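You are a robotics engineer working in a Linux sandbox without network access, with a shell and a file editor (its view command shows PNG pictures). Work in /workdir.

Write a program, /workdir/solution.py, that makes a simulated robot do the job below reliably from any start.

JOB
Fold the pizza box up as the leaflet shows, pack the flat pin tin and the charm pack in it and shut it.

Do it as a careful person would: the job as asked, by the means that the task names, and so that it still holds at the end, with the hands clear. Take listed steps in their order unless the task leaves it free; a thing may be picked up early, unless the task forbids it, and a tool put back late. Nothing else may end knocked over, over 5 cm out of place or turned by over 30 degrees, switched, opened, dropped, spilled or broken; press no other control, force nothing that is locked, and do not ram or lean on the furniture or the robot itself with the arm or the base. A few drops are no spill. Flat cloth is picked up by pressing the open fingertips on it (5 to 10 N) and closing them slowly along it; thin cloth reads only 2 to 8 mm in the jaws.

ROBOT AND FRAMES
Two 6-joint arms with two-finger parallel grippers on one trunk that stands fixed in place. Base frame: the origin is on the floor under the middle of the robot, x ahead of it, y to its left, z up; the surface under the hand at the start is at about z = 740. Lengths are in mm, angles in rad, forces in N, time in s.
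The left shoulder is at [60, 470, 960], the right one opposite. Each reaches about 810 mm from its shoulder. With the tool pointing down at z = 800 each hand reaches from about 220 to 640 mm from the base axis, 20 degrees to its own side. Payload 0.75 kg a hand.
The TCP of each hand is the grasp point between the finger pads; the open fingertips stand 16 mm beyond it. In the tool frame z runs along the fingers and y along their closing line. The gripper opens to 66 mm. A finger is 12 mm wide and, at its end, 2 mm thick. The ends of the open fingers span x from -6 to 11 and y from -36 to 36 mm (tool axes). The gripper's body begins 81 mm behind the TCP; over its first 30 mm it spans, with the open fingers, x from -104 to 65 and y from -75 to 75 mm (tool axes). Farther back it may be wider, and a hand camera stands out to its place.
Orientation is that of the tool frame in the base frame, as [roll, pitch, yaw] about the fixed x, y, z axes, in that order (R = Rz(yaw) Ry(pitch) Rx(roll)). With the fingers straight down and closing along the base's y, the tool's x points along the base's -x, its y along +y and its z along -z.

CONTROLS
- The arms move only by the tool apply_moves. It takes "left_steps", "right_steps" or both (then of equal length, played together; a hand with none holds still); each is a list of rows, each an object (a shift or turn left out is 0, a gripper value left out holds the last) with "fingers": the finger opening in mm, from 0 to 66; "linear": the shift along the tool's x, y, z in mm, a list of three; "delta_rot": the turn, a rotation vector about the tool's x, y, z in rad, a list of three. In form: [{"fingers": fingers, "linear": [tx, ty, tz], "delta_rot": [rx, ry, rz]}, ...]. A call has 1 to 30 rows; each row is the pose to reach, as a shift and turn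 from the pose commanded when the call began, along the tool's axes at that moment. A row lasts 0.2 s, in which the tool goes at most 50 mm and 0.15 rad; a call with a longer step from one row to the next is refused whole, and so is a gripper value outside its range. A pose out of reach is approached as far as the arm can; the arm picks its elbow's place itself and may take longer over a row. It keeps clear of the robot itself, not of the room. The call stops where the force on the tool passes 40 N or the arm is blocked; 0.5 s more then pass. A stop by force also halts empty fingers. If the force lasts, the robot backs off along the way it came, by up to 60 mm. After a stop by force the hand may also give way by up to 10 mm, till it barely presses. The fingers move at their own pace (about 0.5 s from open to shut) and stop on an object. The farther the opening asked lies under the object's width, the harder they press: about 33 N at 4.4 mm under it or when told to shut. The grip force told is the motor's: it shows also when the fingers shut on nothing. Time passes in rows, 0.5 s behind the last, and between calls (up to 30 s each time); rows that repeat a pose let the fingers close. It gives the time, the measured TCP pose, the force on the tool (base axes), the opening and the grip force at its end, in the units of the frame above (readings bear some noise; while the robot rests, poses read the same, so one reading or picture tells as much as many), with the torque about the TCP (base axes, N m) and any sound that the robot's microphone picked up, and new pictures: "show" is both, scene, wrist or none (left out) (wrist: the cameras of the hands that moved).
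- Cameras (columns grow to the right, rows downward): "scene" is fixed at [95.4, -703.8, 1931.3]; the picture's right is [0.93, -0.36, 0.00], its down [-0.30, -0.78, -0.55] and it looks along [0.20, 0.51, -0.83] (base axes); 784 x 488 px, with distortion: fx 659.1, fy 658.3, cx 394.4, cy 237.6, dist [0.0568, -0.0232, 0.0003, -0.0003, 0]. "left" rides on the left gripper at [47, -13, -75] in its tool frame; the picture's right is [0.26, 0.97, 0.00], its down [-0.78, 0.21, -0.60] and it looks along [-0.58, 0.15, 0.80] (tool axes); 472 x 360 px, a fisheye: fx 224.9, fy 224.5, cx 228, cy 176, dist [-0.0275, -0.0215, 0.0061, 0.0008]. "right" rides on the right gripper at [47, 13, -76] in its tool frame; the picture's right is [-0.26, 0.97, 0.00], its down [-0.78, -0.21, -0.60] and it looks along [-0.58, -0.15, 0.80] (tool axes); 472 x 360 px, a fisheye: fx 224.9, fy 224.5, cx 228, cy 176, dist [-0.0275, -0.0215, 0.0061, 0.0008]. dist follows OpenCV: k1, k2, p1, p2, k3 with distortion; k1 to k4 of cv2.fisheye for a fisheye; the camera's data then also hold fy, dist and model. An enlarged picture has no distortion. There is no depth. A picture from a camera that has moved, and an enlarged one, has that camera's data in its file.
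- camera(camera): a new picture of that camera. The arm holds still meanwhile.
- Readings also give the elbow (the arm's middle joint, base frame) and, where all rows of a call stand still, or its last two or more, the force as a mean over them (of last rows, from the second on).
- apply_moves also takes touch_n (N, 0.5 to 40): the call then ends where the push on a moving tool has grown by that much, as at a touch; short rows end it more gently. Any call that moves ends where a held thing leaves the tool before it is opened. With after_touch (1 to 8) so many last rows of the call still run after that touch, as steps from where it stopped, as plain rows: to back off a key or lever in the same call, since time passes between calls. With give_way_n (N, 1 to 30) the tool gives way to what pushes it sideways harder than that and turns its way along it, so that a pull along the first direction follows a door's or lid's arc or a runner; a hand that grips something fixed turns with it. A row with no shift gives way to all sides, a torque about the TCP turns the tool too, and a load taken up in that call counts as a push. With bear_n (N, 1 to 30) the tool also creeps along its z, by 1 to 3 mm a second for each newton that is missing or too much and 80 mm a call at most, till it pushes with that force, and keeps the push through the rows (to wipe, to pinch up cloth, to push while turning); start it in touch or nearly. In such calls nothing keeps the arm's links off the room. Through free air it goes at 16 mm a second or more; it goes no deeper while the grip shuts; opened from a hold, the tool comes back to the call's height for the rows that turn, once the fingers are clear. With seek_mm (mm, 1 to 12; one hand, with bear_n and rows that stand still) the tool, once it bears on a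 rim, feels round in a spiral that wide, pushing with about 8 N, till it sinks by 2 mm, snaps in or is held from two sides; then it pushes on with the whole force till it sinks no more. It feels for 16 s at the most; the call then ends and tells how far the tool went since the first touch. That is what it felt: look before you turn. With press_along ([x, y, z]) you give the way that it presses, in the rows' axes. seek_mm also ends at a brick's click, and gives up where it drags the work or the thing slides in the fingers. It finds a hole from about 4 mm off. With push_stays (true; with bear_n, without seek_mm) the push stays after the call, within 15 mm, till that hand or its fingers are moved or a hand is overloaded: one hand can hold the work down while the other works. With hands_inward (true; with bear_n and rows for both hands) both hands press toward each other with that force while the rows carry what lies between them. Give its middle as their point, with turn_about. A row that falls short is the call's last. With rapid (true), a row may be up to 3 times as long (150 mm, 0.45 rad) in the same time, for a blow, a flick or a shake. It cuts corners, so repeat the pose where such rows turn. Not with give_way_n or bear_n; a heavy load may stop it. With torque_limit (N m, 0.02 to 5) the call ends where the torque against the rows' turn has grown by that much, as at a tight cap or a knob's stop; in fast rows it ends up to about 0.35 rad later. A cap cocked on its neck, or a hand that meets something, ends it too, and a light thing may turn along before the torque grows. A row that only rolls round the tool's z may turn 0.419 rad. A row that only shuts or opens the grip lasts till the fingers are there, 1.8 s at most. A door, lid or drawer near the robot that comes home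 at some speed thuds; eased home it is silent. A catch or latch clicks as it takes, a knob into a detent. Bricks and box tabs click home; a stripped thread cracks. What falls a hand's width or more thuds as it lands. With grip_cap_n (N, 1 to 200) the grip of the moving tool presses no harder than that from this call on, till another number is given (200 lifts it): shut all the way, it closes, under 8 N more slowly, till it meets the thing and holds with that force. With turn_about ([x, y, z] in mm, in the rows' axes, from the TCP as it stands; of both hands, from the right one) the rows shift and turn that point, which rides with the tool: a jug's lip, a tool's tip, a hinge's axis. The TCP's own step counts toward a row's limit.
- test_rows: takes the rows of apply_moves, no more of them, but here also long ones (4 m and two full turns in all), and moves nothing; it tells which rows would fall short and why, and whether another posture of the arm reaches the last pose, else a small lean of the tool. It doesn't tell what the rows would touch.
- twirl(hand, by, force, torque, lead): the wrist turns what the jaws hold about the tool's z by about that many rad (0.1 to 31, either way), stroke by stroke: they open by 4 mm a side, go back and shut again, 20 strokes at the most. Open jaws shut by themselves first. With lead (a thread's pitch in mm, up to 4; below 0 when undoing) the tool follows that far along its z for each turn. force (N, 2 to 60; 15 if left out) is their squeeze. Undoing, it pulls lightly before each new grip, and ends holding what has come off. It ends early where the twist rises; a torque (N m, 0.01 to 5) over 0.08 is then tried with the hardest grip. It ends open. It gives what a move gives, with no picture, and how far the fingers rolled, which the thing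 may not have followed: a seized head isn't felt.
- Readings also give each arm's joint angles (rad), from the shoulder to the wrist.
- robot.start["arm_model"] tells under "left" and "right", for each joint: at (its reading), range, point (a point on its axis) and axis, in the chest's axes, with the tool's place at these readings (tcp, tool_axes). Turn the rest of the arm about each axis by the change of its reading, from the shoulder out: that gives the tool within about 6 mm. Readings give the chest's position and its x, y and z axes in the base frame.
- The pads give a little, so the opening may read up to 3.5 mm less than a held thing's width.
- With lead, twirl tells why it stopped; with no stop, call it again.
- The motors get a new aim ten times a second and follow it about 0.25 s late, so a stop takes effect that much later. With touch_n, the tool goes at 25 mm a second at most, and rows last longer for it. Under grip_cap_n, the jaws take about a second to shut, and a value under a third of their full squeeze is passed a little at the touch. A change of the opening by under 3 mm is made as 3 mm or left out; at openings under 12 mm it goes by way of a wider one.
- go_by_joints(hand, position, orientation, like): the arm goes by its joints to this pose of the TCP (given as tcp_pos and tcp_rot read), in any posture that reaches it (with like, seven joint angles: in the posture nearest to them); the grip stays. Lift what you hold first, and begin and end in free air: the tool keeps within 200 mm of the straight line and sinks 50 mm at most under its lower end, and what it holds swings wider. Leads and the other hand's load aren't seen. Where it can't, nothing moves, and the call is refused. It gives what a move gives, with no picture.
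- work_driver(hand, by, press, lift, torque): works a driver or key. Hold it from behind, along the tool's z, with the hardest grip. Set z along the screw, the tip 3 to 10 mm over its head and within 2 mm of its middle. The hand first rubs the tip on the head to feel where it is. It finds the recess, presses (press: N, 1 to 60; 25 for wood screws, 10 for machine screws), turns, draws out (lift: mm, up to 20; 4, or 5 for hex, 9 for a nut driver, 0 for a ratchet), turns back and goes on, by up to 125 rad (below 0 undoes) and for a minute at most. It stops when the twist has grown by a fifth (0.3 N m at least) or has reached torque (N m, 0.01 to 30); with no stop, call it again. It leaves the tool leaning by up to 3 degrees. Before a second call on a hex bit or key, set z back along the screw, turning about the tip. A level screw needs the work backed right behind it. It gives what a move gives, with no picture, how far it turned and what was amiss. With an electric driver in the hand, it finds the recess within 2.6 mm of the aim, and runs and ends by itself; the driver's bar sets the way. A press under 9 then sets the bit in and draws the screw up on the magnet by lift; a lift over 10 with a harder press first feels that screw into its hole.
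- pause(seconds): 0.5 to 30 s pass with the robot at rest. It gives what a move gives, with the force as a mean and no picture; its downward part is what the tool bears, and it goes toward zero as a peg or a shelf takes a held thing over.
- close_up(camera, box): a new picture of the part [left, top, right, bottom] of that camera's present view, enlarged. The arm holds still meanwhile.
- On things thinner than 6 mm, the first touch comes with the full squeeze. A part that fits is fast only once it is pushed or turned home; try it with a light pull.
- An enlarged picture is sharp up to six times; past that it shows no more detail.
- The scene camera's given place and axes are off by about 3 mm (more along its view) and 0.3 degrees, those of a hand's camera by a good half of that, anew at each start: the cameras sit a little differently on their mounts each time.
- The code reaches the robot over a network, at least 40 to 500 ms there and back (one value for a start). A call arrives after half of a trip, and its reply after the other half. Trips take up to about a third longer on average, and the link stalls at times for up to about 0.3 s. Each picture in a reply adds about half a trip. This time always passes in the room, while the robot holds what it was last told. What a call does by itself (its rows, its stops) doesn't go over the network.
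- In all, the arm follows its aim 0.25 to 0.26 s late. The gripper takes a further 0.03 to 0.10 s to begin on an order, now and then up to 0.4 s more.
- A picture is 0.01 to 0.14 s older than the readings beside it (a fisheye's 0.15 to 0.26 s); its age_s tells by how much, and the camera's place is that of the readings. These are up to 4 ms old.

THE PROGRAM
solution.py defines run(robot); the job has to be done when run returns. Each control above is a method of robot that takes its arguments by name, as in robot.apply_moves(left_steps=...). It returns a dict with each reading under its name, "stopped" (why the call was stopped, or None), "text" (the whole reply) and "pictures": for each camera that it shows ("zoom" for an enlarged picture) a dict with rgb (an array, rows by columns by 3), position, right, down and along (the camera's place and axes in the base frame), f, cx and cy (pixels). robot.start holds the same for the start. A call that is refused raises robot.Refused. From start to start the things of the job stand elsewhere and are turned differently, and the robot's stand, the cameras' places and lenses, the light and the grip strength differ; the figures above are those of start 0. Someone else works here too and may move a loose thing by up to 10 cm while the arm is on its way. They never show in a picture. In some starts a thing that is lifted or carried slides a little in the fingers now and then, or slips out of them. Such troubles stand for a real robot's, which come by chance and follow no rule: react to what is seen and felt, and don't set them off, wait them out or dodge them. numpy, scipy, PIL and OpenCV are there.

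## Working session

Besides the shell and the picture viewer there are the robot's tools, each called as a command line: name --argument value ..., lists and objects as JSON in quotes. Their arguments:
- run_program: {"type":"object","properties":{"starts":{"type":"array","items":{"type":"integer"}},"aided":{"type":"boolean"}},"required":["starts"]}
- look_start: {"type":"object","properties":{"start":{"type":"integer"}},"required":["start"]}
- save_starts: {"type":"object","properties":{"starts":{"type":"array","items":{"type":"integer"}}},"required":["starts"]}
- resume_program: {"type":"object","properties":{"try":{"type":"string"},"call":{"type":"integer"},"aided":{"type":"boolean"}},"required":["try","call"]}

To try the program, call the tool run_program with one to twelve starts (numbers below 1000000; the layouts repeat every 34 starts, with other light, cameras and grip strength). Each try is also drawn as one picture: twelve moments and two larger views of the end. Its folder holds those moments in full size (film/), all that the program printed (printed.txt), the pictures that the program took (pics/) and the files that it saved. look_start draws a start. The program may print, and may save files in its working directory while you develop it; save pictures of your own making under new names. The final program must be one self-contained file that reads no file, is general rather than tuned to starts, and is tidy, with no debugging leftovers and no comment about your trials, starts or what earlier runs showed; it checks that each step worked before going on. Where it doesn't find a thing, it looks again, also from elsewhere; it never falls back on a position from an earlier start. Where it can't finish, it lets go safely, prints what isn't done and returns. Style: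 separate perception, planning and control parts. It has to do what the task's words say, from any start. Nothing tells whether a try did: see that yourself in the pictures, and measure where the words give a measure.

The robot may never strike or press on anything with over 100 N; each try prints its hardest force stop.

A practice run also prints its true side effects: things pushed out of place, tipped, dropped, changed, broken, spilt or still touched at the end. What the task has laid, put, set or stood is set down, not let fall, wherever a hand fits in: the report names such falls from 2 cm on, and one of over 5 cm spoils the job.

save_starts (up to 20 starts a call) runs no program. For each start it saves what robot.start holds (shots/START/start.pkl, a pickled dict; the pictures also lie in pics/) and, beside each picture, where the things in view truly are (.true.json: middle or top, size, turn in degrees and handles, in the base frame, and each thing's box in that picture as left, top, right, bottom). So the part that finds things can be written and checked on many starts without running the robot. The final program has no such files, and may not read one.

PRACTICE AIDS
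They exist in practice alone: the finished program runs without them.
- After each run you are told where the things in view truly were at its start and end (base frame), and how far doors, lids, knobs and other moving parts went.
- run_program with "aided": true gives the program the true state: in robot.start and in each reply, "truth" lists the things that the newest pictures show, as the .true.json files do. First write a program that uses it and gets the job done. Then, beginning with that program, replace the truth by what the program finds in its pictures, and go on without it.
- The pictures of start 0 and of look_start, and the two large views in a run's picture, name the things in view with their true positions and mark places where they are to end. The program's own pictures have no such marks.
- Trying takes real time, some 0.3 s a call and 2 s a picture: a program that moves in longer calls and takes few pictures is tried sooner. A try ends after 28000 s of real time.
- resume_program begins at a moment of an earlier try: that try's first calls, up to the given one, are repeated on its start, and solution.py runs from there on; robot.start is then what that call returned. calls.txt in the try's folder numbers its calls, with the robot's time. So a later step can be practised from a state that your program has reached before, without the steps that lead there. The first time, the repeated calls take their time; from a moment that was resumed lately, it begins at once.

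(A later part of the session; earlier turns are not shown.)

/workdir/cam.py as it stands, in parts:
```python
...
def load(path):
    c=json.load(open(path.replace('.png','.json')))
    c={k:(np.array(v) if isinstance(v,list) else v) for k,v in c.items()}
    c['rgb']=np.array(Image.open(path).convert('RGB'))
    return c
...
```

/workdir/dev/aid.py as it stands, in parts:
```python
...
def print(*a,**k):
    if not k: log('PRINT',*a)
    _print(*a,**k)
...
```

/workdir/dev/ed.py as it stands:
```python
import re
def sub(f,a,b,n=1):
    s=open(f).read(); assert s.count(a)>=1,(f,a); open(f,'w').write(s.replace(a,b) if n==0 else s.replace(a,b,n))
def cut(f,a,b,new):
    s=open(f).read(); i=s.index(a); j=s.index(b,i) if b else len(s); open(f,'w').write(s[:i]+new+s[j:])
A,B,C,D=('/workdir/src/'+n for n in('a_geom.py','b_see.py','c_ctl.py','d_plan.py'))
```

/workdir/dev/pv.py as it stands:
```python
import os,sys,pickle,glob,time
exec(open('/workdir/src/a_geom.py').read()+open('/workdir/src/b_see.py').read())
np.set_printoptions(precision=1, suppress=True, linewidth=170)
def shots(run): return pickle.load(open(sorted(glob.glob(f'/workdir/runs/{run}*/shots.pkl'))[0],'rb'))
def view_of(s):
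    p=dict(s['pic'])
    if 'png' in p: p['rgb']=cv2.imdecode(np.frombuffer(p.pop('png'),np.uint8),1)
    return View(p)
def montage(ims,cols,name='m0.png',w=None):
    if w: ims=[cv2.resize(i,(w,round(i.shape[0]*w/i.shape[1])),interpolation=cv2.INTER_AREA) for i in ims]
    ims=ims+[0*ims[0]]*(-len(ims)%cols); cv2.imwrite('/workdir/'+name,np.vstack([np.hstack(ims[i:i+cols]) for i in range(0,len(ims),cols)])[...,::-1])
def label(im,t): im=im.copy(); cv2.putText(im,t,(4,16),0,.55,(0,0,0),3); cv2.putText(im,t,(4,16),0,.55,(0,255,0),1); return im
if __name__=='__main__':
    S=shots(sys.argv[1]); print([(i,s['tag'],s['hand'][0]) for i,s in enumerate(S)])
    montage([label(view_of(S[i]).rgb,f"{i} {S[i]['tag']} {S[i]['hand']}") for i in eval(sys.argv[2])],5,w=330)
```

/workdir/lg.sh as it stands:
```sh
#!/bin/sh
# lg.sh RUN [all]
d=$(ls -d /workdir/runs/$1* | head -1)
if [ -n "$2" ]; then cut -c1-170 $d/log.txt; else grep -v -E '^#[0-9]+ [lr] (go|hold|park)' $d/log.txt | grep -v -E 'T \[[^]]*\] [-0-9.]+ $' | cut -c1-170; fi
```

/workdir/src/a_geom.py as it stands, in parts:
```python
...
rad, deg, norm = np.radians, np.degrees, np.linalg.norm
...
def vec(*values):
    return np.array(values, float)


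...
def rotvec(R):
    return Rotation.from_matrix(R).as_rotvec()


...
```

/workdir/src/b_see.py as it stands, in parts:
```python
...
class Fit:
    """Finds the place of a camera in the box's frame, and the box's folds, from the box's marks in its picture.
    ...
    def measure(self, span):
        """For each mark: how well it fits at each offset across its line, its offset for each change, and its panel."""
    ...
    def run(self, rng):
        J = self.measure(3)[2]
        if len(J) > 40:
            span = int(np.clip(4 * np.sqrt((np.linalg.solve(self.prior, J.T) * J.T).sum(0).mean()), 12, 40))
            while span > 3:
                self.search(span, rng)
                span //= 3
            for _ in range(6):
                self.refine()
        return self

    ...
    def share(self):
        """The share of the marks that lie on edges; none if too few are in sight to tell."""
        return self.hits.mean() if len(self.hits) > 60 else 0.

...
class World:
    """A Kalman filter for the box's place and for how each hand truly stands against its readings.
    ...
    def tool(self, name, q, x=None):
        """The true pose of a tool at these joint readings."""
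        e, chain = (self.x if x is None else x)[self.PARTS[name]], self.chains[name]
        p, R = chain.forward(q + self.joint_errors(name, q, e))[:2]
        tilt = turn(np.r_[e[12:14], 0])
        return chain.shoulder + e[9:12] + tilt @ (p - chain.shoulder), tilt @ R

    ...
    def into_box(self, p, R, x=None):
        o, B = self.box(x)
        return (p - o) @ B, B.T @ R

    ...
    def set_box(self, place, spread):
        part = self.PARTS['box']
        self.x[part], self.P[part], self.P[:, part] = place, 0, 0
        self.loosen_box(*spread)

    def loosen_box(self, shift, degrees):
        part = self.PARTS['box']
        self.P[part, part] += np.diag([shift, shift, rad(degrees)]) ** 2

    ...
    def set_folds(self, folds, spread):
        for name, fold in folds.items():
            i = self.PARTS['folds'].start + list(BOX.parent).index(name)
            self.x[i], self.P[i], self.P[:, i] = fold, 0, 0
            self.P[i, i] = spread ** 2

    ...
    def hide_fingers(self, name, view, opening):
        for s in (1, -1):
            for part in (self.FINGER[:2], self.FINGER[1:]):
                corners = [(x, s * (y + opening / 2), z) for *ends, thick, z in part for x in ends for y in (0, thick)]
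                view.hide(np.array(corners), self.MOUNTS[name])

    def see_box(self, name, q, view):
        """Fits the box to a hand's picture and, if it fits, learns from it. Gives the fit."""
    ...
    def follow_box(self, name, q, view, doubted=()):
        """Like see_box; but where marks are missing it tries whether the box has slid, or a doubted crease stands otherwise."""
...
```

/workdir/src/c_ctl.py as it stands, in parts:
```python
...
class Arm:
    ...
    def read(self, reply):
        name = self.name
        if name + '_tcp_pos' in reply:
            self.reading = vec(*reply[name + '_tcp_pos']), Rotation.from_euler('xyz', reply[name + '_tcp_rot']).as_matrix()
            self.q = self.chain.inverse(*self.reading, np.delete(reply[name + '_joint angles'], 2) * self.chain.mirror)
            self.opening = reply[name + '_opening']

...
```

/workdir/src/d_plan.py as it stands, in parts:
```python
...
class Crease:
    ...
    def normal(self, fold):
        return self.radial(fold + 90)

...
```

```bash
cd /workdir; grep -E ' S[0-9]|PRINT|=====' runs/086_start2/log.txt | cut -c1-190 | sed -n 10,52p; ./lg.sh 086_start2 all | grep -B6 -A12 'turn_ear l' | tail -22
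```

```text
  #29 S7 things [0.96, 0.93] [('flat pin tin', [392.0, 289.0, 762.0], [5.0, 3.0], -1), ('charm pack', [368.0, 199.0, 762.0], [5.0, 3.0], -2)]
===== fold_sides
  #33 S8 drag r n286 q0.71 0.3s T [390. -91.] 0.0 E [ 0.  -0.3 -0.1] 
  #37 S9 drag r n309 q0.79 0.3s T [ 404. -103.] -0.4 E [ 0.9 -0.2 -0. ] 
  #40 S10 hold r n158 q0.73 0.3s T [ 404. -103.] -0.5 E [ 0.8 -0.5  0.1] 
  #44 S11 lift_edge l n304 q0.71 0.3s T [ 405. -102.] -0.4 E [ 0.7 -1.1  0.2] 
  #52 S12 crease_far r n167 q0.79 h41/48 0.2s T [ 404. -102.] -0.7 E [0.2 0.6 0.2] side+=9(+0) lid=4(-4)
  #56 S13 hold l n241 q0.79 0.2s T [ 404. -102.] -0.5 E [-0.8  0.1  0.1] lid=-0(-0)
  #60 S14 sweep r n207 q0.75 0.2s T [ 404. -102.] -0.7 E [-0.3  0.4  0.4] 
  #67 S15 sweep r n193 q0.48 h52/78 0.7s T [ 396. -104.] -3.7 E [7.2 2.8 3.3] side+=83(+2) front ear+=-5(+5) back ear+=-5(+5)
  #70 S16 hold l n198 q0.71 0.2s T [ 396. -105.] -3.6 E [0.1 0.1 0.5] front ear+=-5(+5) back ear+=-5(+5)
  #74 S17 tip_base r n173 q0.74 0.2s T [ 397. -105.] -3.6 E [-0.2  0.1  0.2] front ear+=-5(+5) back ear+=-5(+5)
  #80 S18 crease_near l n231 q0.83 h26/31 0.2s T [ 396. -105.] -3.7 E [-1.   0.6  0.1] side-=11(+0) front ear+=-5(+5) back ear+=-6(+6)
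  #84 S19 hold l n201 q0.72 0.2s T [ 396. -106.] -3.6 E [-0.8 -0.6 -0.1] front ear+=-5(+5) back ear+=-6(+6)
  #88 S20 sweep r n243 q0.88 0.2s T [ 396. -105.] -3.5 E [ 0.4 -0.3 -0.4] front ear+=-5(+5) back ear+=-6(+6)
  #95 S21 sweep r n229 q0.63 h34/78 1.7s T [ 400. -105.] -2.2 E [-0.1 -0.2  0. ] side-=85(+2) front ear-=-10(+10) front ear+=-5(+5) back ear-=-11(+11) back ear+=-6(+6)
===== fold_ears
  #98 S22 turn_ear r n267 q0.76 0.2s T [ 400. -105.] -2.4 E [-0.4 -1.5  0.4] front ear-=-10(+10) front ear+=-5(+5) back ear-=-11(+11) back ear+=-6(+5)
  #103 S23 turn_ear r n288 q0.62 h14/24 0.8s T [ 400. -105.] -2.4 E [ 0.7 -0.4  0.2] side+=74(+1) front ear-=-10(+10) front ear+=-5(+5) back ear-=-11(+11) back ear+=87(+2)
  #106 S24 turn_ear r n359 q0.67 0.9s T [ 400. -105.] -2.2 E [ 0.8  0.  -0.1] front ear-=-10(+10) front ear+=-5(+5) back ear-=-11(+10)
  #111 S25 turn_ear r n314 q0.65 h9/15 0.9s T [ 400. -105.] -2.2 E [ 0.2 -0.1 -0.2] side-=72(+3) front ear-=-10(+10) front ear+=-5(+5) back ear-=84(+2)
  #115 S26 hold r n179 q0.79 0.2s T [ 400. -106.] -2.3 E [-0.3  0.5 -0.1] front ear-=-10(+10)
  #119 S27 turn_ear l n260 q0.70 0.2s T [ 400. -105.] -2.3 E [-0.1  0.6 -0.2] front ear-=-10(+10)
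  #124 S28 turn_ear l n320 q0.66 h19/26 1.0s T [ 400. -105.] -2.2 E [ 1.3 -1.6 -0. ] front ear-=-10(+10) front ear+=90(-1)
  #127 S29 turn_ear l n348 q0.71 0.3s T [ 400. -105.] -2.2 E [-0.2 -1.4  0.3] front ear-=-10(+10)
  #132 S30 turn_ear l n328 q0.68 h3/24 1.6s T [ 400. -105.] -1.9 E [-0.8 -0.5  0.4] side-=64(+9) front ear-=-7(+96)
===== fold_front
  #135 S31 lift r n197 q0.79 0.2s T [ 400. -105.] -1.9 E [0.1 2.2 0.1] front ear-=-7(+95)
  #139 S32 hold l n235 q0.67 0.6s T [ 400. -105.] -2.0 E [-1.2  1.8 -0. ] front ear-=-7(+95)
  #143 S33 tip_base r n264 q0.71 0.2s T [ 400. -105.] -1.8 E [-1.1  2.1 -0.3] front ear-=-7(+94)
  #149 S34 lift l n277 q0.64 h8/25 2.0s T [ 397. -106.] -4.2 E [0.2 0.6 0.1] side-=81(-17) front ear-=-11(+99) front wall=-0(+11) wall top=13(-13)
  #153 S35 hold r n187 q0.58 0.8s T [ 397. -106.] -4.2 E [-0.   1.4  0.1] side-=81(-17) front ear-=-11(+99) front wall=-0(+11) wall top=13(-13)
  #157 S36 sweep l n367 q0.50 0.9s T [ 398. -105.] -4.4 E [-0.7  0.4  0.3] side-=81(-17) front ear-=-11(+99) front wall=0(+11) wall top=13(-13)
  #161 S37 sweep l n369 q0.60 h83/121 1.1s T [ 398. -105.] -4.4 E [-0.2  0.7  0.3] front ear-=-11(+96) front wall=0(+11) wall top=13(-13)
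  #164 S38 sweep l n213 q0.57 0.9s T [ 398. -105.] -4.3 E [-1.1  1.3 -0. ] front wall=0(+11) wall top=13(-13)
  #168 S39 sweep l n226 q0.69 h64/88 0.2s T [ 397. -104.] -3.7 E [-1.   0.  -0.3] side+=83(+1) front wall=0(+11) wall top=13(-13)
  #171 S40 roll_over l n193 q0.62 0.8s T [ 397. -104.] -3.6 E [-0.7 -1.3 -0.1] front ear-=-11(+96) front wall=0(+9) wall top=13(-14)
  #182 S41 latch l n392 q0.65 h41/51 3.0s T [ 408. -125.] -10.3 E [5.1 4.7 0.3] side-=64(+26) front ear-=-7(+92) wall top=11(-9)
  #186 S42 drag r n296 q0.50 1.0s T [ 408. -124.] -10.3 E [4.9 4.2 0.3] side-=64(+26) side+=83(+5) front ear-=-7(+92) wall top=11(-9)
  #190 S43 drag r n300 q0.51 1.1s T [ 409. -110.] -8.9 E [-4.3  4.6  9.1] side-=64(+26) side+=83(+5) front ear-=-7(+92) wall top=11(-9)
  #193 S44 lift r n374 q0.56 1.0s T [ 409. -110.] -8.9 E [-0.3  0.1  0.4] side-=64(+25) front ear-=-7(+92) wall top=11(-8)
  #196 S45 hold l n236 q0.57 0.9s T [ 409. -110.] -8.9 E [-0.7  0.9  0.4] side-=64(+25) front ear-=-7(+92) wall top=11(-8)
  #200 S46 tip_base r n289 q0.54 1.0s T [ 409. -110.] -8.9 E [0.7 1.6 0.6] side-=64(+22) front ear-=-7(+92) wall top=11(-8)
#117 l go [112. 126.  83.] err [-2.3  2.  -5. ] F [-9.  7.  3.] o 65.7
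  #119 S27 turn_ear l n260 q0.70 0.2s T [ 400. -105.] -2.3 E [-0.1  0.6 -0.2] front ear-=-10(+10)
#121 l turn_ear [81. 57. 15.] err [-0.7 -0.9 -0.4] F [-15.  14.   4.] o 0.0
#122 l turn_ear [ 58. 133. 102.] err [0.7 0.2 1.6] F [ 8. -8. -6.] o 65.7
  #124 S28 turn_ear l n320 q0.66 h19/26 1.0s T [ 400. -105.] -2.2 E [ 1.3 -1.6 -0. ] front ear-=-10(+10) front ear+=90(-1)
#125 l go [-112.  126.   83.] err [ 0.  -0.6  0.5] F [ 2. -1.  5.] o 65.7
  #127 S29 turn_ear l n348 q0.71 0.3s T [ 400. -105.] -2.2 E [-0.2 -1.4  0.3] front ear-=-10(+10)
#129 l turn_ear [-81.  57.  15.] err [ 0.3 -0.3  1.9] F [ 11. -13.  -7.] o 0.0
#130 l turn_ear [-58. 133. 102.] err [ 0.4 -0.7  2.8] F [  8. -11.  -5.] o 66.1
  #132 S30 turn_ear l n328 q0.68 h3/24 1.6s T [ 400. -105.] -1.9 E [-0.8 -0.5  0.4] side-=64(+9) front ear-=-7(+96)
== state fold_ears at call 132 clock 268.4
===== fold_front
#133 r release [ -0. -65.  93.] err [0.8 1.4 2.4] F [-0. -0. -8.] o 20.1
  #135 S31 lift r n197 q0.79 0.2s T [ 400. -105.] -1.9 E [0.1 2.2 0.1] front ear-=-7(+95)
#136 r go [ -20. -270.  150.] err [ 1.  -1.5  3.5] F [11.  2. -4.] o 66.1
#137 l go [ 35. 134.  78.] err [-1.5  3.4 -4.2] F [-10.   8.   3.] o 40.3
  #139 S32 hold l n235 q0.67 0.6s T [ 400. -105.] -2.0 E [-1.2  1.8 -0. ] front ear-=-7(+95)
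#140 l hold [ 35. 134.   3.] err [ 1.5 -1.3 -0.2] F [-4.  6. 25.] o 40.3
#141 r go [-102.  -55.  105.] err [0.2 1.6 0.5] F [-6. -7.  3.] o 35.3
  #143 S33 tip_base r n264 q0.71 0.2s T [ 400. -105.] -1.8 E [-1.1  2.1 -0.3] front ear-=-7(+94)
#144 r tip_base [-103.  -55.   24.] err [4.9 0.2 1.8] F [2. 1. 3.] o 1.9
#145 r tip_base [-103.  -54.   32.] err [3.5 2.5 1.5] F [4. 6. 0.] o 2.3
```

```bash
cd /workdir && cat > dev/ov.py <<'EOF'
"""ov.py "[(run,(i,..)),..]" [true] : overlays of follow_box"""
exec(open('/workdir/dev/pv.py').read().split("if __name__")[0])
def draw(v,fit,t):
    im=cv2.resize(np.asarray(v.data['rgb']),None,fx=2,fy=2,interpolation=cv2.INTER_CUBIC)
    for p,n,w,h in zip(*fit.debug,fit.hits):
        for c in (p,p+n*w): cv2.circle(im,tuple(np.int32((c*2+.5)*16)),20,(0,200,0) if h else (255,0,255),-1,cv2.LINE_AA,4)
    return label(im,t)[:560]
def world_of(s):
    w=World(); w.x,w.P,w.fast=s['x'].copy(),s['P'].copy(),s['fast']; v=view_of(s); w.hide_fingers(s['hand'],v,s['opening']); return w,v
if __name__=='__main__':
    ims=[]
    for r,I in eval(sys.argv[1]):
        S=shots(r)
        for i in I:
            s=S[i]; w,v=world_of(s)
            if len(sys.argv)>2: w.set_box(s['pose']+S[6]['x'][40:43]-S[5]['pose'],(1.5,.5)); w.set_folds(s['angles'],1); fit=w.see_box(s['hand'],s['q'],v)
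            else: fit=w.follow_box(s['hand'],s['q'],v,s['doubted'])
            ims.append(draw(v,fit,f"{r} {i} {s['tag']} q{fit.share():.2f}"))
    montage(ims,2,w=760)
EOF
python3 dev/ov.py "[('086_start2',(15,21,30,41))]"
```

```text
(no output)
```

View /workdir/m0.png

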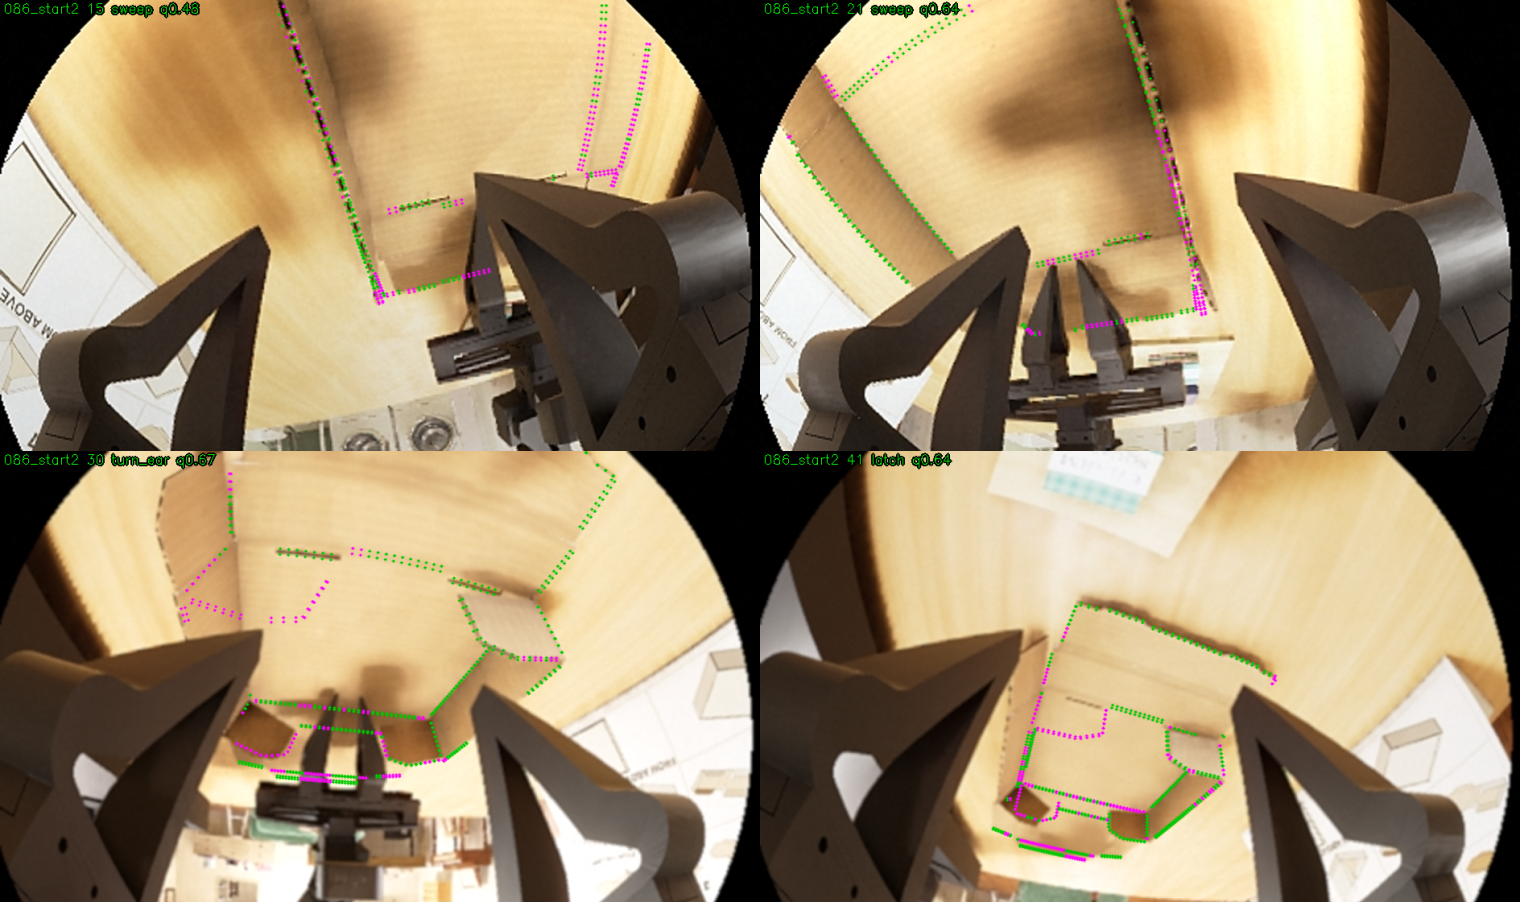

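```bash
cd /workdir && cat > dev/bench.py <<'EOF'
import os; os.environ['OMP_NUM_THREADS']=os.environ['OPENBLAS_NUM_THREADS']='1'
exec(open('/workdir/dev/ov.py').read().split("if __name__==")[0]); cv2.setNumThreads(1)
def cases():
    try: return pickle.load(open('/tmp/cases.pkl','rb'))
    except FileNotFoundError: pass
    C=[]
    for r,end in (('086_start1',30),('086_start2',30),('086_start6',30),('086_start7',24),('082_start4',66),('082_start8',45),('080',50)):
        S=shots(r)
        for i,s in list(enumerate(S))[(0 if r=='080' else 8):end]:
            if s.get('pose') is None or (i+len(r))%2 and s['tag'] not in('sweep','lower_lid','tuck_flap','latch'): continue
            w=World(); n=len(s['x']); w.x[:n]=s['x']; w.P[:n,:n]=s['P']; g=S[6]['x'][40:43]-S[5]['pose'] if n>43 else 0
            w.set_box(s['pose']+g,(1,.4)); w.set_folds({k:v for k,v in s['angles'].items() if abs(v)>.7},1.5); s['x'],s['P'],s['fast']=w.x.copy(),w.P.copy(),set()
            w,v=world_of(s); f=w.see_box(s['hand'],s['q'],v); s['ref']=w.x.copy(); s['refq']=f.share(); s['id']=f"{r} {i} {s['tag']}"; s.pop('truth',0)
            if f.share()>.52: C.append(s)
            else: print('skip',s['id'],round(f.share(),2))
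    pickle.dump(C,open('/tmp/cases.pkl','wb')); return C
def one(a):
    k,(s,shift,degs,mult)=a; rng=np.random.default_rng(k); w,v=world_of(s); a=rng.uniform(0,7)
    w.x[40:43]+=vec(np.cos(a)*shift,np.sin(a)*shift,rad(degs)*rng.choice((-1,1))); w.loosen_box(shift*mult,degs*mult)
    w.set_folds({n:v+rng.normal()*3 for n,v in s['angles'].items() if abs(v)>3},3); t=time.process_time(); f=w.see_box(s['hand'],s['q'],v); t=time.process_time()-t
    e=w.x[40:43]-s['ref'][40:43]; ok=norm(e[:2])<3 and abs(e[2])<rad(1.2)
    return ok,(not ok) and f.share()>Fit.GOOD,f.share()-s['refq'],t,np.abs(w.x[43:]-list(s['angles'].values())).max()
def bench(name):
    import multiprocessing as mp
    for cfg in ((6,2.5,.5),(14,4,.85)):
        with mp.Pool(2) as p: R=np.array(p.map(one,list(enumerate((s,*cfg) for s in C))))
        print(name,cfg,f'n{len(R)} ok {R[:,0].mean():.2f} wrong {R[:,1].mean():.2f} dq {R[:,2].mean():.3f} t {R[:,3].mean():.2f} fold {R[R[:,0]>0,4].mean():.1f}',flush=True)
    return R
C=cases()
if __name__=='__main__': bench('now')
EOF
cat > /tmp/b1.py <<'EOF'
exec(open('/workdir/dev/bench.py').read().split("if __name__=='")[0])
bench('old')
def search(self, span, rng):
    offsets, score, J, _ = self.measure(span)
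    if len(J) < 20: return
    score, rows = np.maximum(score, 0) ** 1.5, np.arange(len(J))
    score /= 1 + CL*score.mean(1)[:,None]
    draws = self.change + rng.multivariate_normal(0*self.change, np.linalg.inv(self.prior / 2.5 + J.T @ J / len(J) * 9 / span ** 2), N)
    draws[0] = self.change
    for blur, count in SCHED:
        blur=min(blur,span/4)
        soft, pull = (gaussian_filter1d(score, 2 * blur, axis=1, order=k, mode='constant') * (1+G*blur) for k in (0, 1))
        where = np.clip(np.rint((draws - self.change) @ J.T * 2 + 2 * span), 0, len(offsets) - 1).astype(int)
        best = np.argsort(.4 * ((draws @ self.prior) * draws).sum(1) - soft[rows, where].sum(1))[:count]
        draws, where = draws[best], where[best]
        curve = (J.T * soft[rows, where][:, None]) @ J * DAMP / blur ** 2 + .8 * self.prior
        draws = draws + np.linalg.solve(curve, (2 * pull[rows, where] @ J - .8 * draws @ self.prior)[..., None])[..., 0]
    self.change = draws[0]
Fit.search=search
SCHED=((3,150),(3,150),(2.5,100),(2,70),(2,50),(1.5,30),(1,20),(1,10),(.7,5),(.5,1)); N=4000
for CL,G,DAMP in ((0,0,1),(0,.4,.4),(3,.6,.4)): bench(f'{CL} {G} {DAMP}')
EOF
python3 /tmp/b1.py
```

```text
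skip 082_start4 48 lift_edge 0.44
skip 082_start4 50 twist 0.37
skip 082_start4 54 twist 0.31
skip 082_start4 62 raise_lid 0.0
skip 080 31 raise_lid 0.48
skip 080 35 find 0.0
skip 080 39 find 0.0
skip 080 42 lower_lid 0.0
old (6, 2.5, 0.5) n127 ok 0.80 wrong 0.15 dq -0.031 t 0.21 fold 3.6
old (14, 4, 0.85) n127 ok 0.83 wrong 0.10 dq -0.033 t 0.28 fold 3.3
0 0 1 (6, 2.5, 0.5) n127 ok 0.80 wrong 0.16 dq -0.033 t 0.23 fold 3.6
0 0 1 (14, 4, 0.85) n127 ok 0.84 wrong 0.10 dq -0.031 t 0.29 fold 3.4
0 0.4 0.4 (6, 2.5, 0.5) n127 ok 0.76 wrong 0.16 dq -0.043 t 0.20 fold 3.5
0 0.4 0.4 (14, 4, 0.85) n127 ok 0.81 wrong 0.10 dq -0.040 t 0.28 fold 3.4
3 0.6 0.4 (6, 2.5, 0.5) n127 ok 0.79 wrong 0.16 dq -0.035 t 0.20 fold 3.5
3 0.6 0.4 (14, 4, 0.85) n127 ok 0.86 wrong 0.08 dq -0.033 t 0.25 fold 3.4
```

```bash
cd /workdir && sed -i '/^bench(.old.)/d; /^for CL,G/d' /tmp/b1.py && sed -i 's/return ok,(not ok) and f.share()>Fit.GOOD,f.share()-s\[.refq.\],t,np.abs(w.x\[43:\]-list(s\[.angles.\].values())).max()/&,*(e*(1,1,57.3)),*(np.sqrt(np.diag(w.P))[40:43]*(1,1,57.3))/' dev/bench.py && cp /tmp/b1.py /tmp/b2.py && cat >> /tmp/b2.py <<'EOF'
CL,G,DAMP=3,.6,.4
for k,s in enumerate(C):
    r=one((k,(s,6,2.5,.5)))
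    if not r[0]: print(s['id'],s['hand'][0],f"{s['refq']:.2f} {r[2]:+.2f}",vec(*r[5:8]),vec(*r[8:]))
EOF
python3 /tmp/b2.py
```

```text
086_start1 14 sweep r 0.86 -0.41 [5.7 1.7 2.4] [3.2 3.2 1.3]
086_start1 24 turn_ear r 0.69 +0.01 [ 2.9  1.2 -0.5] [2.1 2.  0.4]
086_start2 10 hold r 0.73 +0.04 [ 3.  -2.   0.9] [2.2 2.3 0.6]
086_start2 18 crease_near l 0.82 -0.02 [-3.3  0.5 -0.3] [2.1 2.1 0.5]
086_start2 26 hold r 0.81 -0.04 [-1.9  2.9  0.5] [2.1 2.  0.4]
086_start6 8 drag r 0.70 -0.04 [-2.7 -1.6  0.4] [2.2 2.1 0.5]
086_start6 10 hold r 0.61 +0.03 [ 1.7 -5.1 -1.2] [2.2 2.3 0.6]
086_start6 12 crease_far r 0.53 +0.02 [ 3.6 -1.6 -0.4] [2.1 2.2 0.6]
086_start6 14 sweep r 0.58 +0.03 [3.4 0.4 1.2] [2.1 2.2 0.5]
086_start6 15 sweep r 0.79 +0.01 [0.3 3.2 0.4] [2.1 2.1 0.5]
086_start6 16 hold l 0.78 +0.02 [ 3.3  0.3 -0.4] [2.1 2.2 0.5]
086_start6 18 crease_near l 0.75 -0.01 [2.  2.8 0.3] [2.1 2.2 0.5]
086_start7 10 lift_edge l 0.83 -0.03 [ 1.4 -3.  -0.6] [2.2 2.2 0.5]
086_start7 12 hold l 0.90 -0.01 [3.2 1.5 0.3] [2.1 2.  0.5]
086_start7 13 sweep r 0.76 +0.02 [ 2.9 -1.8  1. ] [2.1 2.2 0.5]
086_start7 19 sweep r 0.89 -0.00 [ 3.4 -0.3 -0.5] [2.1 2.1 0.4]
082_start4 20 release l 0.87 -0.05 [ 1.5 -2.9 -0.3] [1.4 1.8 0.4]
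082_start4 41 latch l 0.73 -0.02 [-2.5 -2.4  0.6] [1.6 1.8 0.5]
082_start4 52 twist r 0.57 -0.09 [-5.9 -1.9  2.4] [3.2 3.2 1.3]
082_start4 57 sweep r 0.61 -0.15 [ 0.5  5.8 -2.6] [3.2 3.2 1.3]
082_start4 59 sweep r 0.76 -0.27 [ 4.  -5.5  2.5] [3.2 3.2 1.3]
082_start8 42 latch l 0.59 -0.04 [ 0.9  0.6 -1.3] [1.8 1.6 0.5]
080 19 twist r 0.54 +0.02 [3.4 2.9 0.7] [2.1 2.4 0.5]
080 21 twist r 0.67 -0.02 [ 1.2 -3.   0. ] [2.1 2.2 0.4]
080 25 twist r 0.74 -0.26 [2.2 5.  2.6] [3.2 3.2 1.3]
080 41 lower_lid l 0.81 -0.37 [ 0.4 -6.5  2.9] [3.2 3.2 1.3]
080 45 finish l 0.73 -0.29 [ 6.2  0.5 -2.5] [3.2 3.2 1.3]
```

```bash
cd /workdir && python3 - <<'EOF'
exec(open('/workdir/dev/ed.py').read())
sub('dev/bench.py',"e=w.x[40:43]-s['ref'][40:43];","(p,R),(p0,R0)=(w.into_box(*w.tool(s['hand'],s['q'],x),x) for x in (w.x,s['ref'])); e=np.r_[(p-p0)[:2],rotvec(R@R0.T)[2]];")
sub(B,"np.clip(4 * np.sqrt((np.linalg.solve(self.prior, J.T) * J.T).sum(0).mean()), 12, 40)","np.clip(SF * np.sqrt((np.linalg.solve(self.prior, J.T) * J.T).sum(0).mean()), 12, SM)")
EOF
sed 's/^Fit.search=search/old=Fit.search/' /tmp/b1.py > /tmp/b2.py && cat >> /tmp/b2.py <<'EOF'
for SF,SM in ((4,40),(6,70)):
    Fit.search=old; bench(f'old {SF}')
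    Fit.search=search
    for CL,G,DAMP in ((0,0,1),(3,.3,.6)): bench(f'{SF} {CL} {G} {DAMP}')
EOF
python3 /tmp/b2.py
```

```text
old 4 (6, 2.5, 0.5) n127 ok 0.89 wrong 0.06 dq -0.031 t 0.17 fold 3.4
old 4 (14, 4, 0.85) n127 ok 0.86 wrong 0.08 dq -0.033 t 0.27 fold 3.2
4 0 0 1 (6, 2.5, 0.5) n127 ok 0.87 wrong 0.08 dq -0.033 t 0.27 fold 3.4
4 0 0 1 (14, 4, 0.85) n127 ok 0.86 wrong 0.09 dq -0.031 t 0.34 fold 3.3
4 3 0.3 0.6 (6, 2.5, 0.5) n127 ok 0.88 wrong 0.06 dq -0.035 t 0.23 fold 3.4
4 3 0.3 0.6 (14, 4, 0.85) n127 ok 0.91 wrong 0.06 dq -0.027 t 0.31 fold 3.3
old 6 (6, 2.5, 0.5) n127 ok 0.87 wrong 0.09 dq -0.034 t 0.22 fold 3.3
old 6 (14, 4, 0.85) n127 ok 0.85 wrong 0.06 dq -0.037 t 0.36 fold 3.3
6 0 0 1 (6, 2.5, 0.5) n127 ok 0.87 wrong 0.07 dq -0.037 t 0.25 fold 3.3
6 0 0 1 (14, 4, 0.85) n127 ok 0.86 wrong 0.06 dq -0.040 t 0.32 fold 3.3
6 3 0.3 0.6 (6, 2.5, 0.5) n127 ok 0.87 wrong 0.06 dq -0.038 t 0.20 fold 3.3
6 3 0.3 0.6 (14, 4, 0.85) n127 ok 0.84 wrong 0.06 dq -0.039 t 0.28 fold 3.3
```

```bash
cd /workdir && cp /tmp/b1.py /tmp/b2.py && cat >> /tmp/b2.py <<'EOF'
CL,G,DAMP,SF,SM=3,.3,.6,4,40
for k,s in enumerate(C):
    r=one((k,(s,6,2.5,.7)))
    if not r[0]: print(k,s['id'],s['hand'][0],f"{s['refq']:.2f} {r[2]:+.2f}",vec(*r[5:8]))
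EOF
python3 /tmp/b2.py; sed -i 's/np.clip(SF \*/np.clip(4 */; s/12, SM)/12, 40)/' src/b_see.py;  python3 dev/ov.py "[('086_start6',(10,14)),('086_start1',(14,13))]" true
```

```text
4 086_start1 14 sweep r 0.86 -0.41 [-7.  -4.1 -2.3]
27 086_start6 10 hold r 0.61 +0.03 [-0.5  3.2  0.7]
69 082_start4 41 latch l 0.73 +0.01 [ 3.9  1.9 -0.4]
73 082_start4 52 twist r 0.57 -0.04 [-2.5 -1.9 -0.6]
75 082_start4 57 sweep r 0.61 -0.15 [10.6 -0.8  2.6]
77 082_start4 59 sweep r 0.76 -0.27 [-14.9  11.   -2.5]
81 082_start8 10 hold r 0.59 +0.04 [-0.1  3.3  0.9]
100 082_start8 42 latch l 0.59 +0.07 [-3.1 -1.2  0.7]
113 080 19 twist r 0.54 +0.02 [-2.9 -3.  -0. ]
116 080 25 twist r 0.74 -0.27 [-20.3  -2.2  -2.6]
123 080 41 lower_lid l 0.81 -0.39 [ 8.6  6.  -3. ]
125 080 44 tuck_flap l 0.95 -0.31 [-26.7   1.3   0.2]
126 080 45 finish l 0.73 -0.26 [-18.   -1.4   2.4]
```

View /workdir/m0.png

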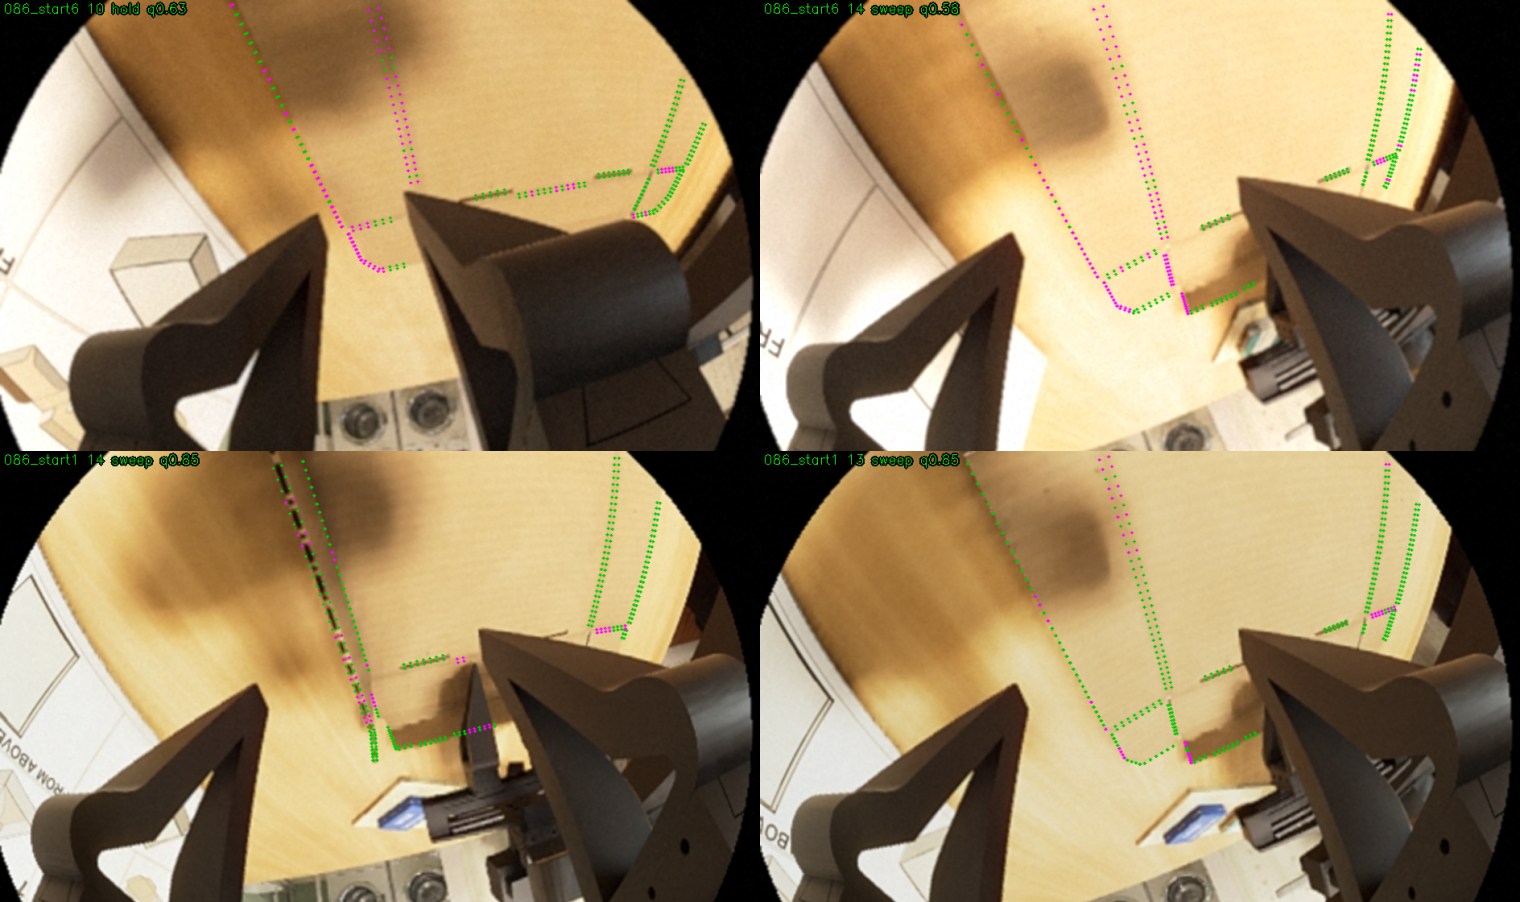

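```bash
cd /workdir && ./lg.sh 086_start7 all | grep -m1 -B9 -A6 PRINT | cut -c1-200; for s in 1 6; do grep -E ' S[0-9]|PRINT' runs/086_start$s/log.txt | awk '/PRINT/{exit} {print}' | awk '{split($6,a,"q"); if (a[2]+0<0.62 && $3!="things") print}' | cut -c1-150; grep -m1 -B4 PRINT runs/086_start$s/log.txt | cut -c1-170|head -3; done
```

```text
  #122 S27 turn_ear r n307 q0.65 h7/18 2.3s T [ 403. -103.] -0.9 E [-0.   0.9 -0.3] side-=72(+2) front ear-=-7(+7) front ear+=-9(+9) back ear-=86(+2)
#123 l go [-20. 270. 150.] err [-0.  -1.4  1.5] F [ 8. -7. -4.] o 66.0
#124 r go [ -0. -66.  78.] err [ 0.8 -0.9 -0.6] F [ 2. -0.  6.] o 20.2
  #126 S28 hold r n177 q0.78 0.2s T [ 403. -103.] -1.1 E [-0.4  1.3 -0.3] front ear-=-7(+7)
#127 r hold [ -0. -66.   3.] err [ 0.8  0.2 -0.6] F [-3. -6. 29.] o 20.0
#128 l go [112. 126.  83.] err [-2.5  2.3 -4.8] F [-7.  4.  3.] o 66.0
  #130 S29 turn_ear l n268 q0.72 0.2s T [ 404. -102.] -0.8 E [ 0.1  0.8 -0.8] front ear-=-7(+7) front ear+=-9(+9)
  !#131 stopped in row 8 (right hand): the force on the tool passed its limit  |  row 8 (right hand): the force on the tool passed its limit at 40 N (the readings are fro
#131 l turn_ear [ 95. 127.  50.] err [0. 0. 0.] F [-19.  14.   2.] o 66.0
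PRINT Trying again to turn the ears in: stopped in row 8 (right hand): the force on the tool passed its limit at 40 N (the readings are from after the stop); the commande
#132 l let_go [ 95. 127.  50.] err [-0.6  2.5 -7.3] F [-20.  14.   2.] o 66.0
#133 l go [-20. 270. 150.] err [ 3.  -0.9 -1.8] F [12. -7. -2.] o 66.0
#135 r let_go [  0. -65.   3.] err [0.5 1.1 0.6] F [-5. -3.  5.] o 28.1
#136 r go [ -20. -270.  150.] err [1.1 0.1 2.6] F [13.  1. -2.] o 66.0
  #139 S30 recover l n368 q0.78 0.3s T [ 404. -102.] -1.6 E [-0.6  0.8 -0.4] side+=68(+4) front ear-=-7(+7) front ear+=-6(+6)
  #141 S31 recover r n427 q0.78 0.3s T [ 404. -102.] -1.6 E [-0.9  1.4 -0.2] front ear-=-7(+7) front ear+=-6(+6)
  #65 S14 sweep r n196 q0.44 h49/80 0.9s T [ 405. -105.] -3.2 E [5.1 1.4 2.6] side+=84(+1) front ear+=-8(+8) back ear+=-9(+9)
#123 l go [-112.  126.   83.] err [-0.4  1.1 -1. ] F [ 2. -2.  5.] o 66.0
  #125 S28 turn_ear l n311 q0.75 0.2s T [ 409. -106.] -2.3 E [-0.8 -0.3  0.4] front ear-=-12(+11)
  !#126 stopped in row 6 (left hand): the force on the tool passed its limit a | n row 6 (left hand): the force on the tool passed its limit at 45 N (the readings are fro
  #67 S15 sweep r n189 q0.51 h58/79 0.7s T [ 395. -104.] -3.5 E [7.8 2.9 3.1] side+=81(+4) front ear+=-3(+3) back ear+=-3(+3)
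#125 l go [-112.  126.   83.] err [ 1.7 -1.5  1.6] F [ 3. -2.  5.] o 65.9
  #127 S29 turn_ear l n327 q0.69 0.2s T [ 400. -106.] -2.2 E [-0.2  0.3  0.2] front ear-=-9(+9)
  !#128 stopped in row 6 (left hand): the force on the tool passed its limit a | n row 6 (left hand): the force on the tool passed its limit at 53 N (the readings are fro
```

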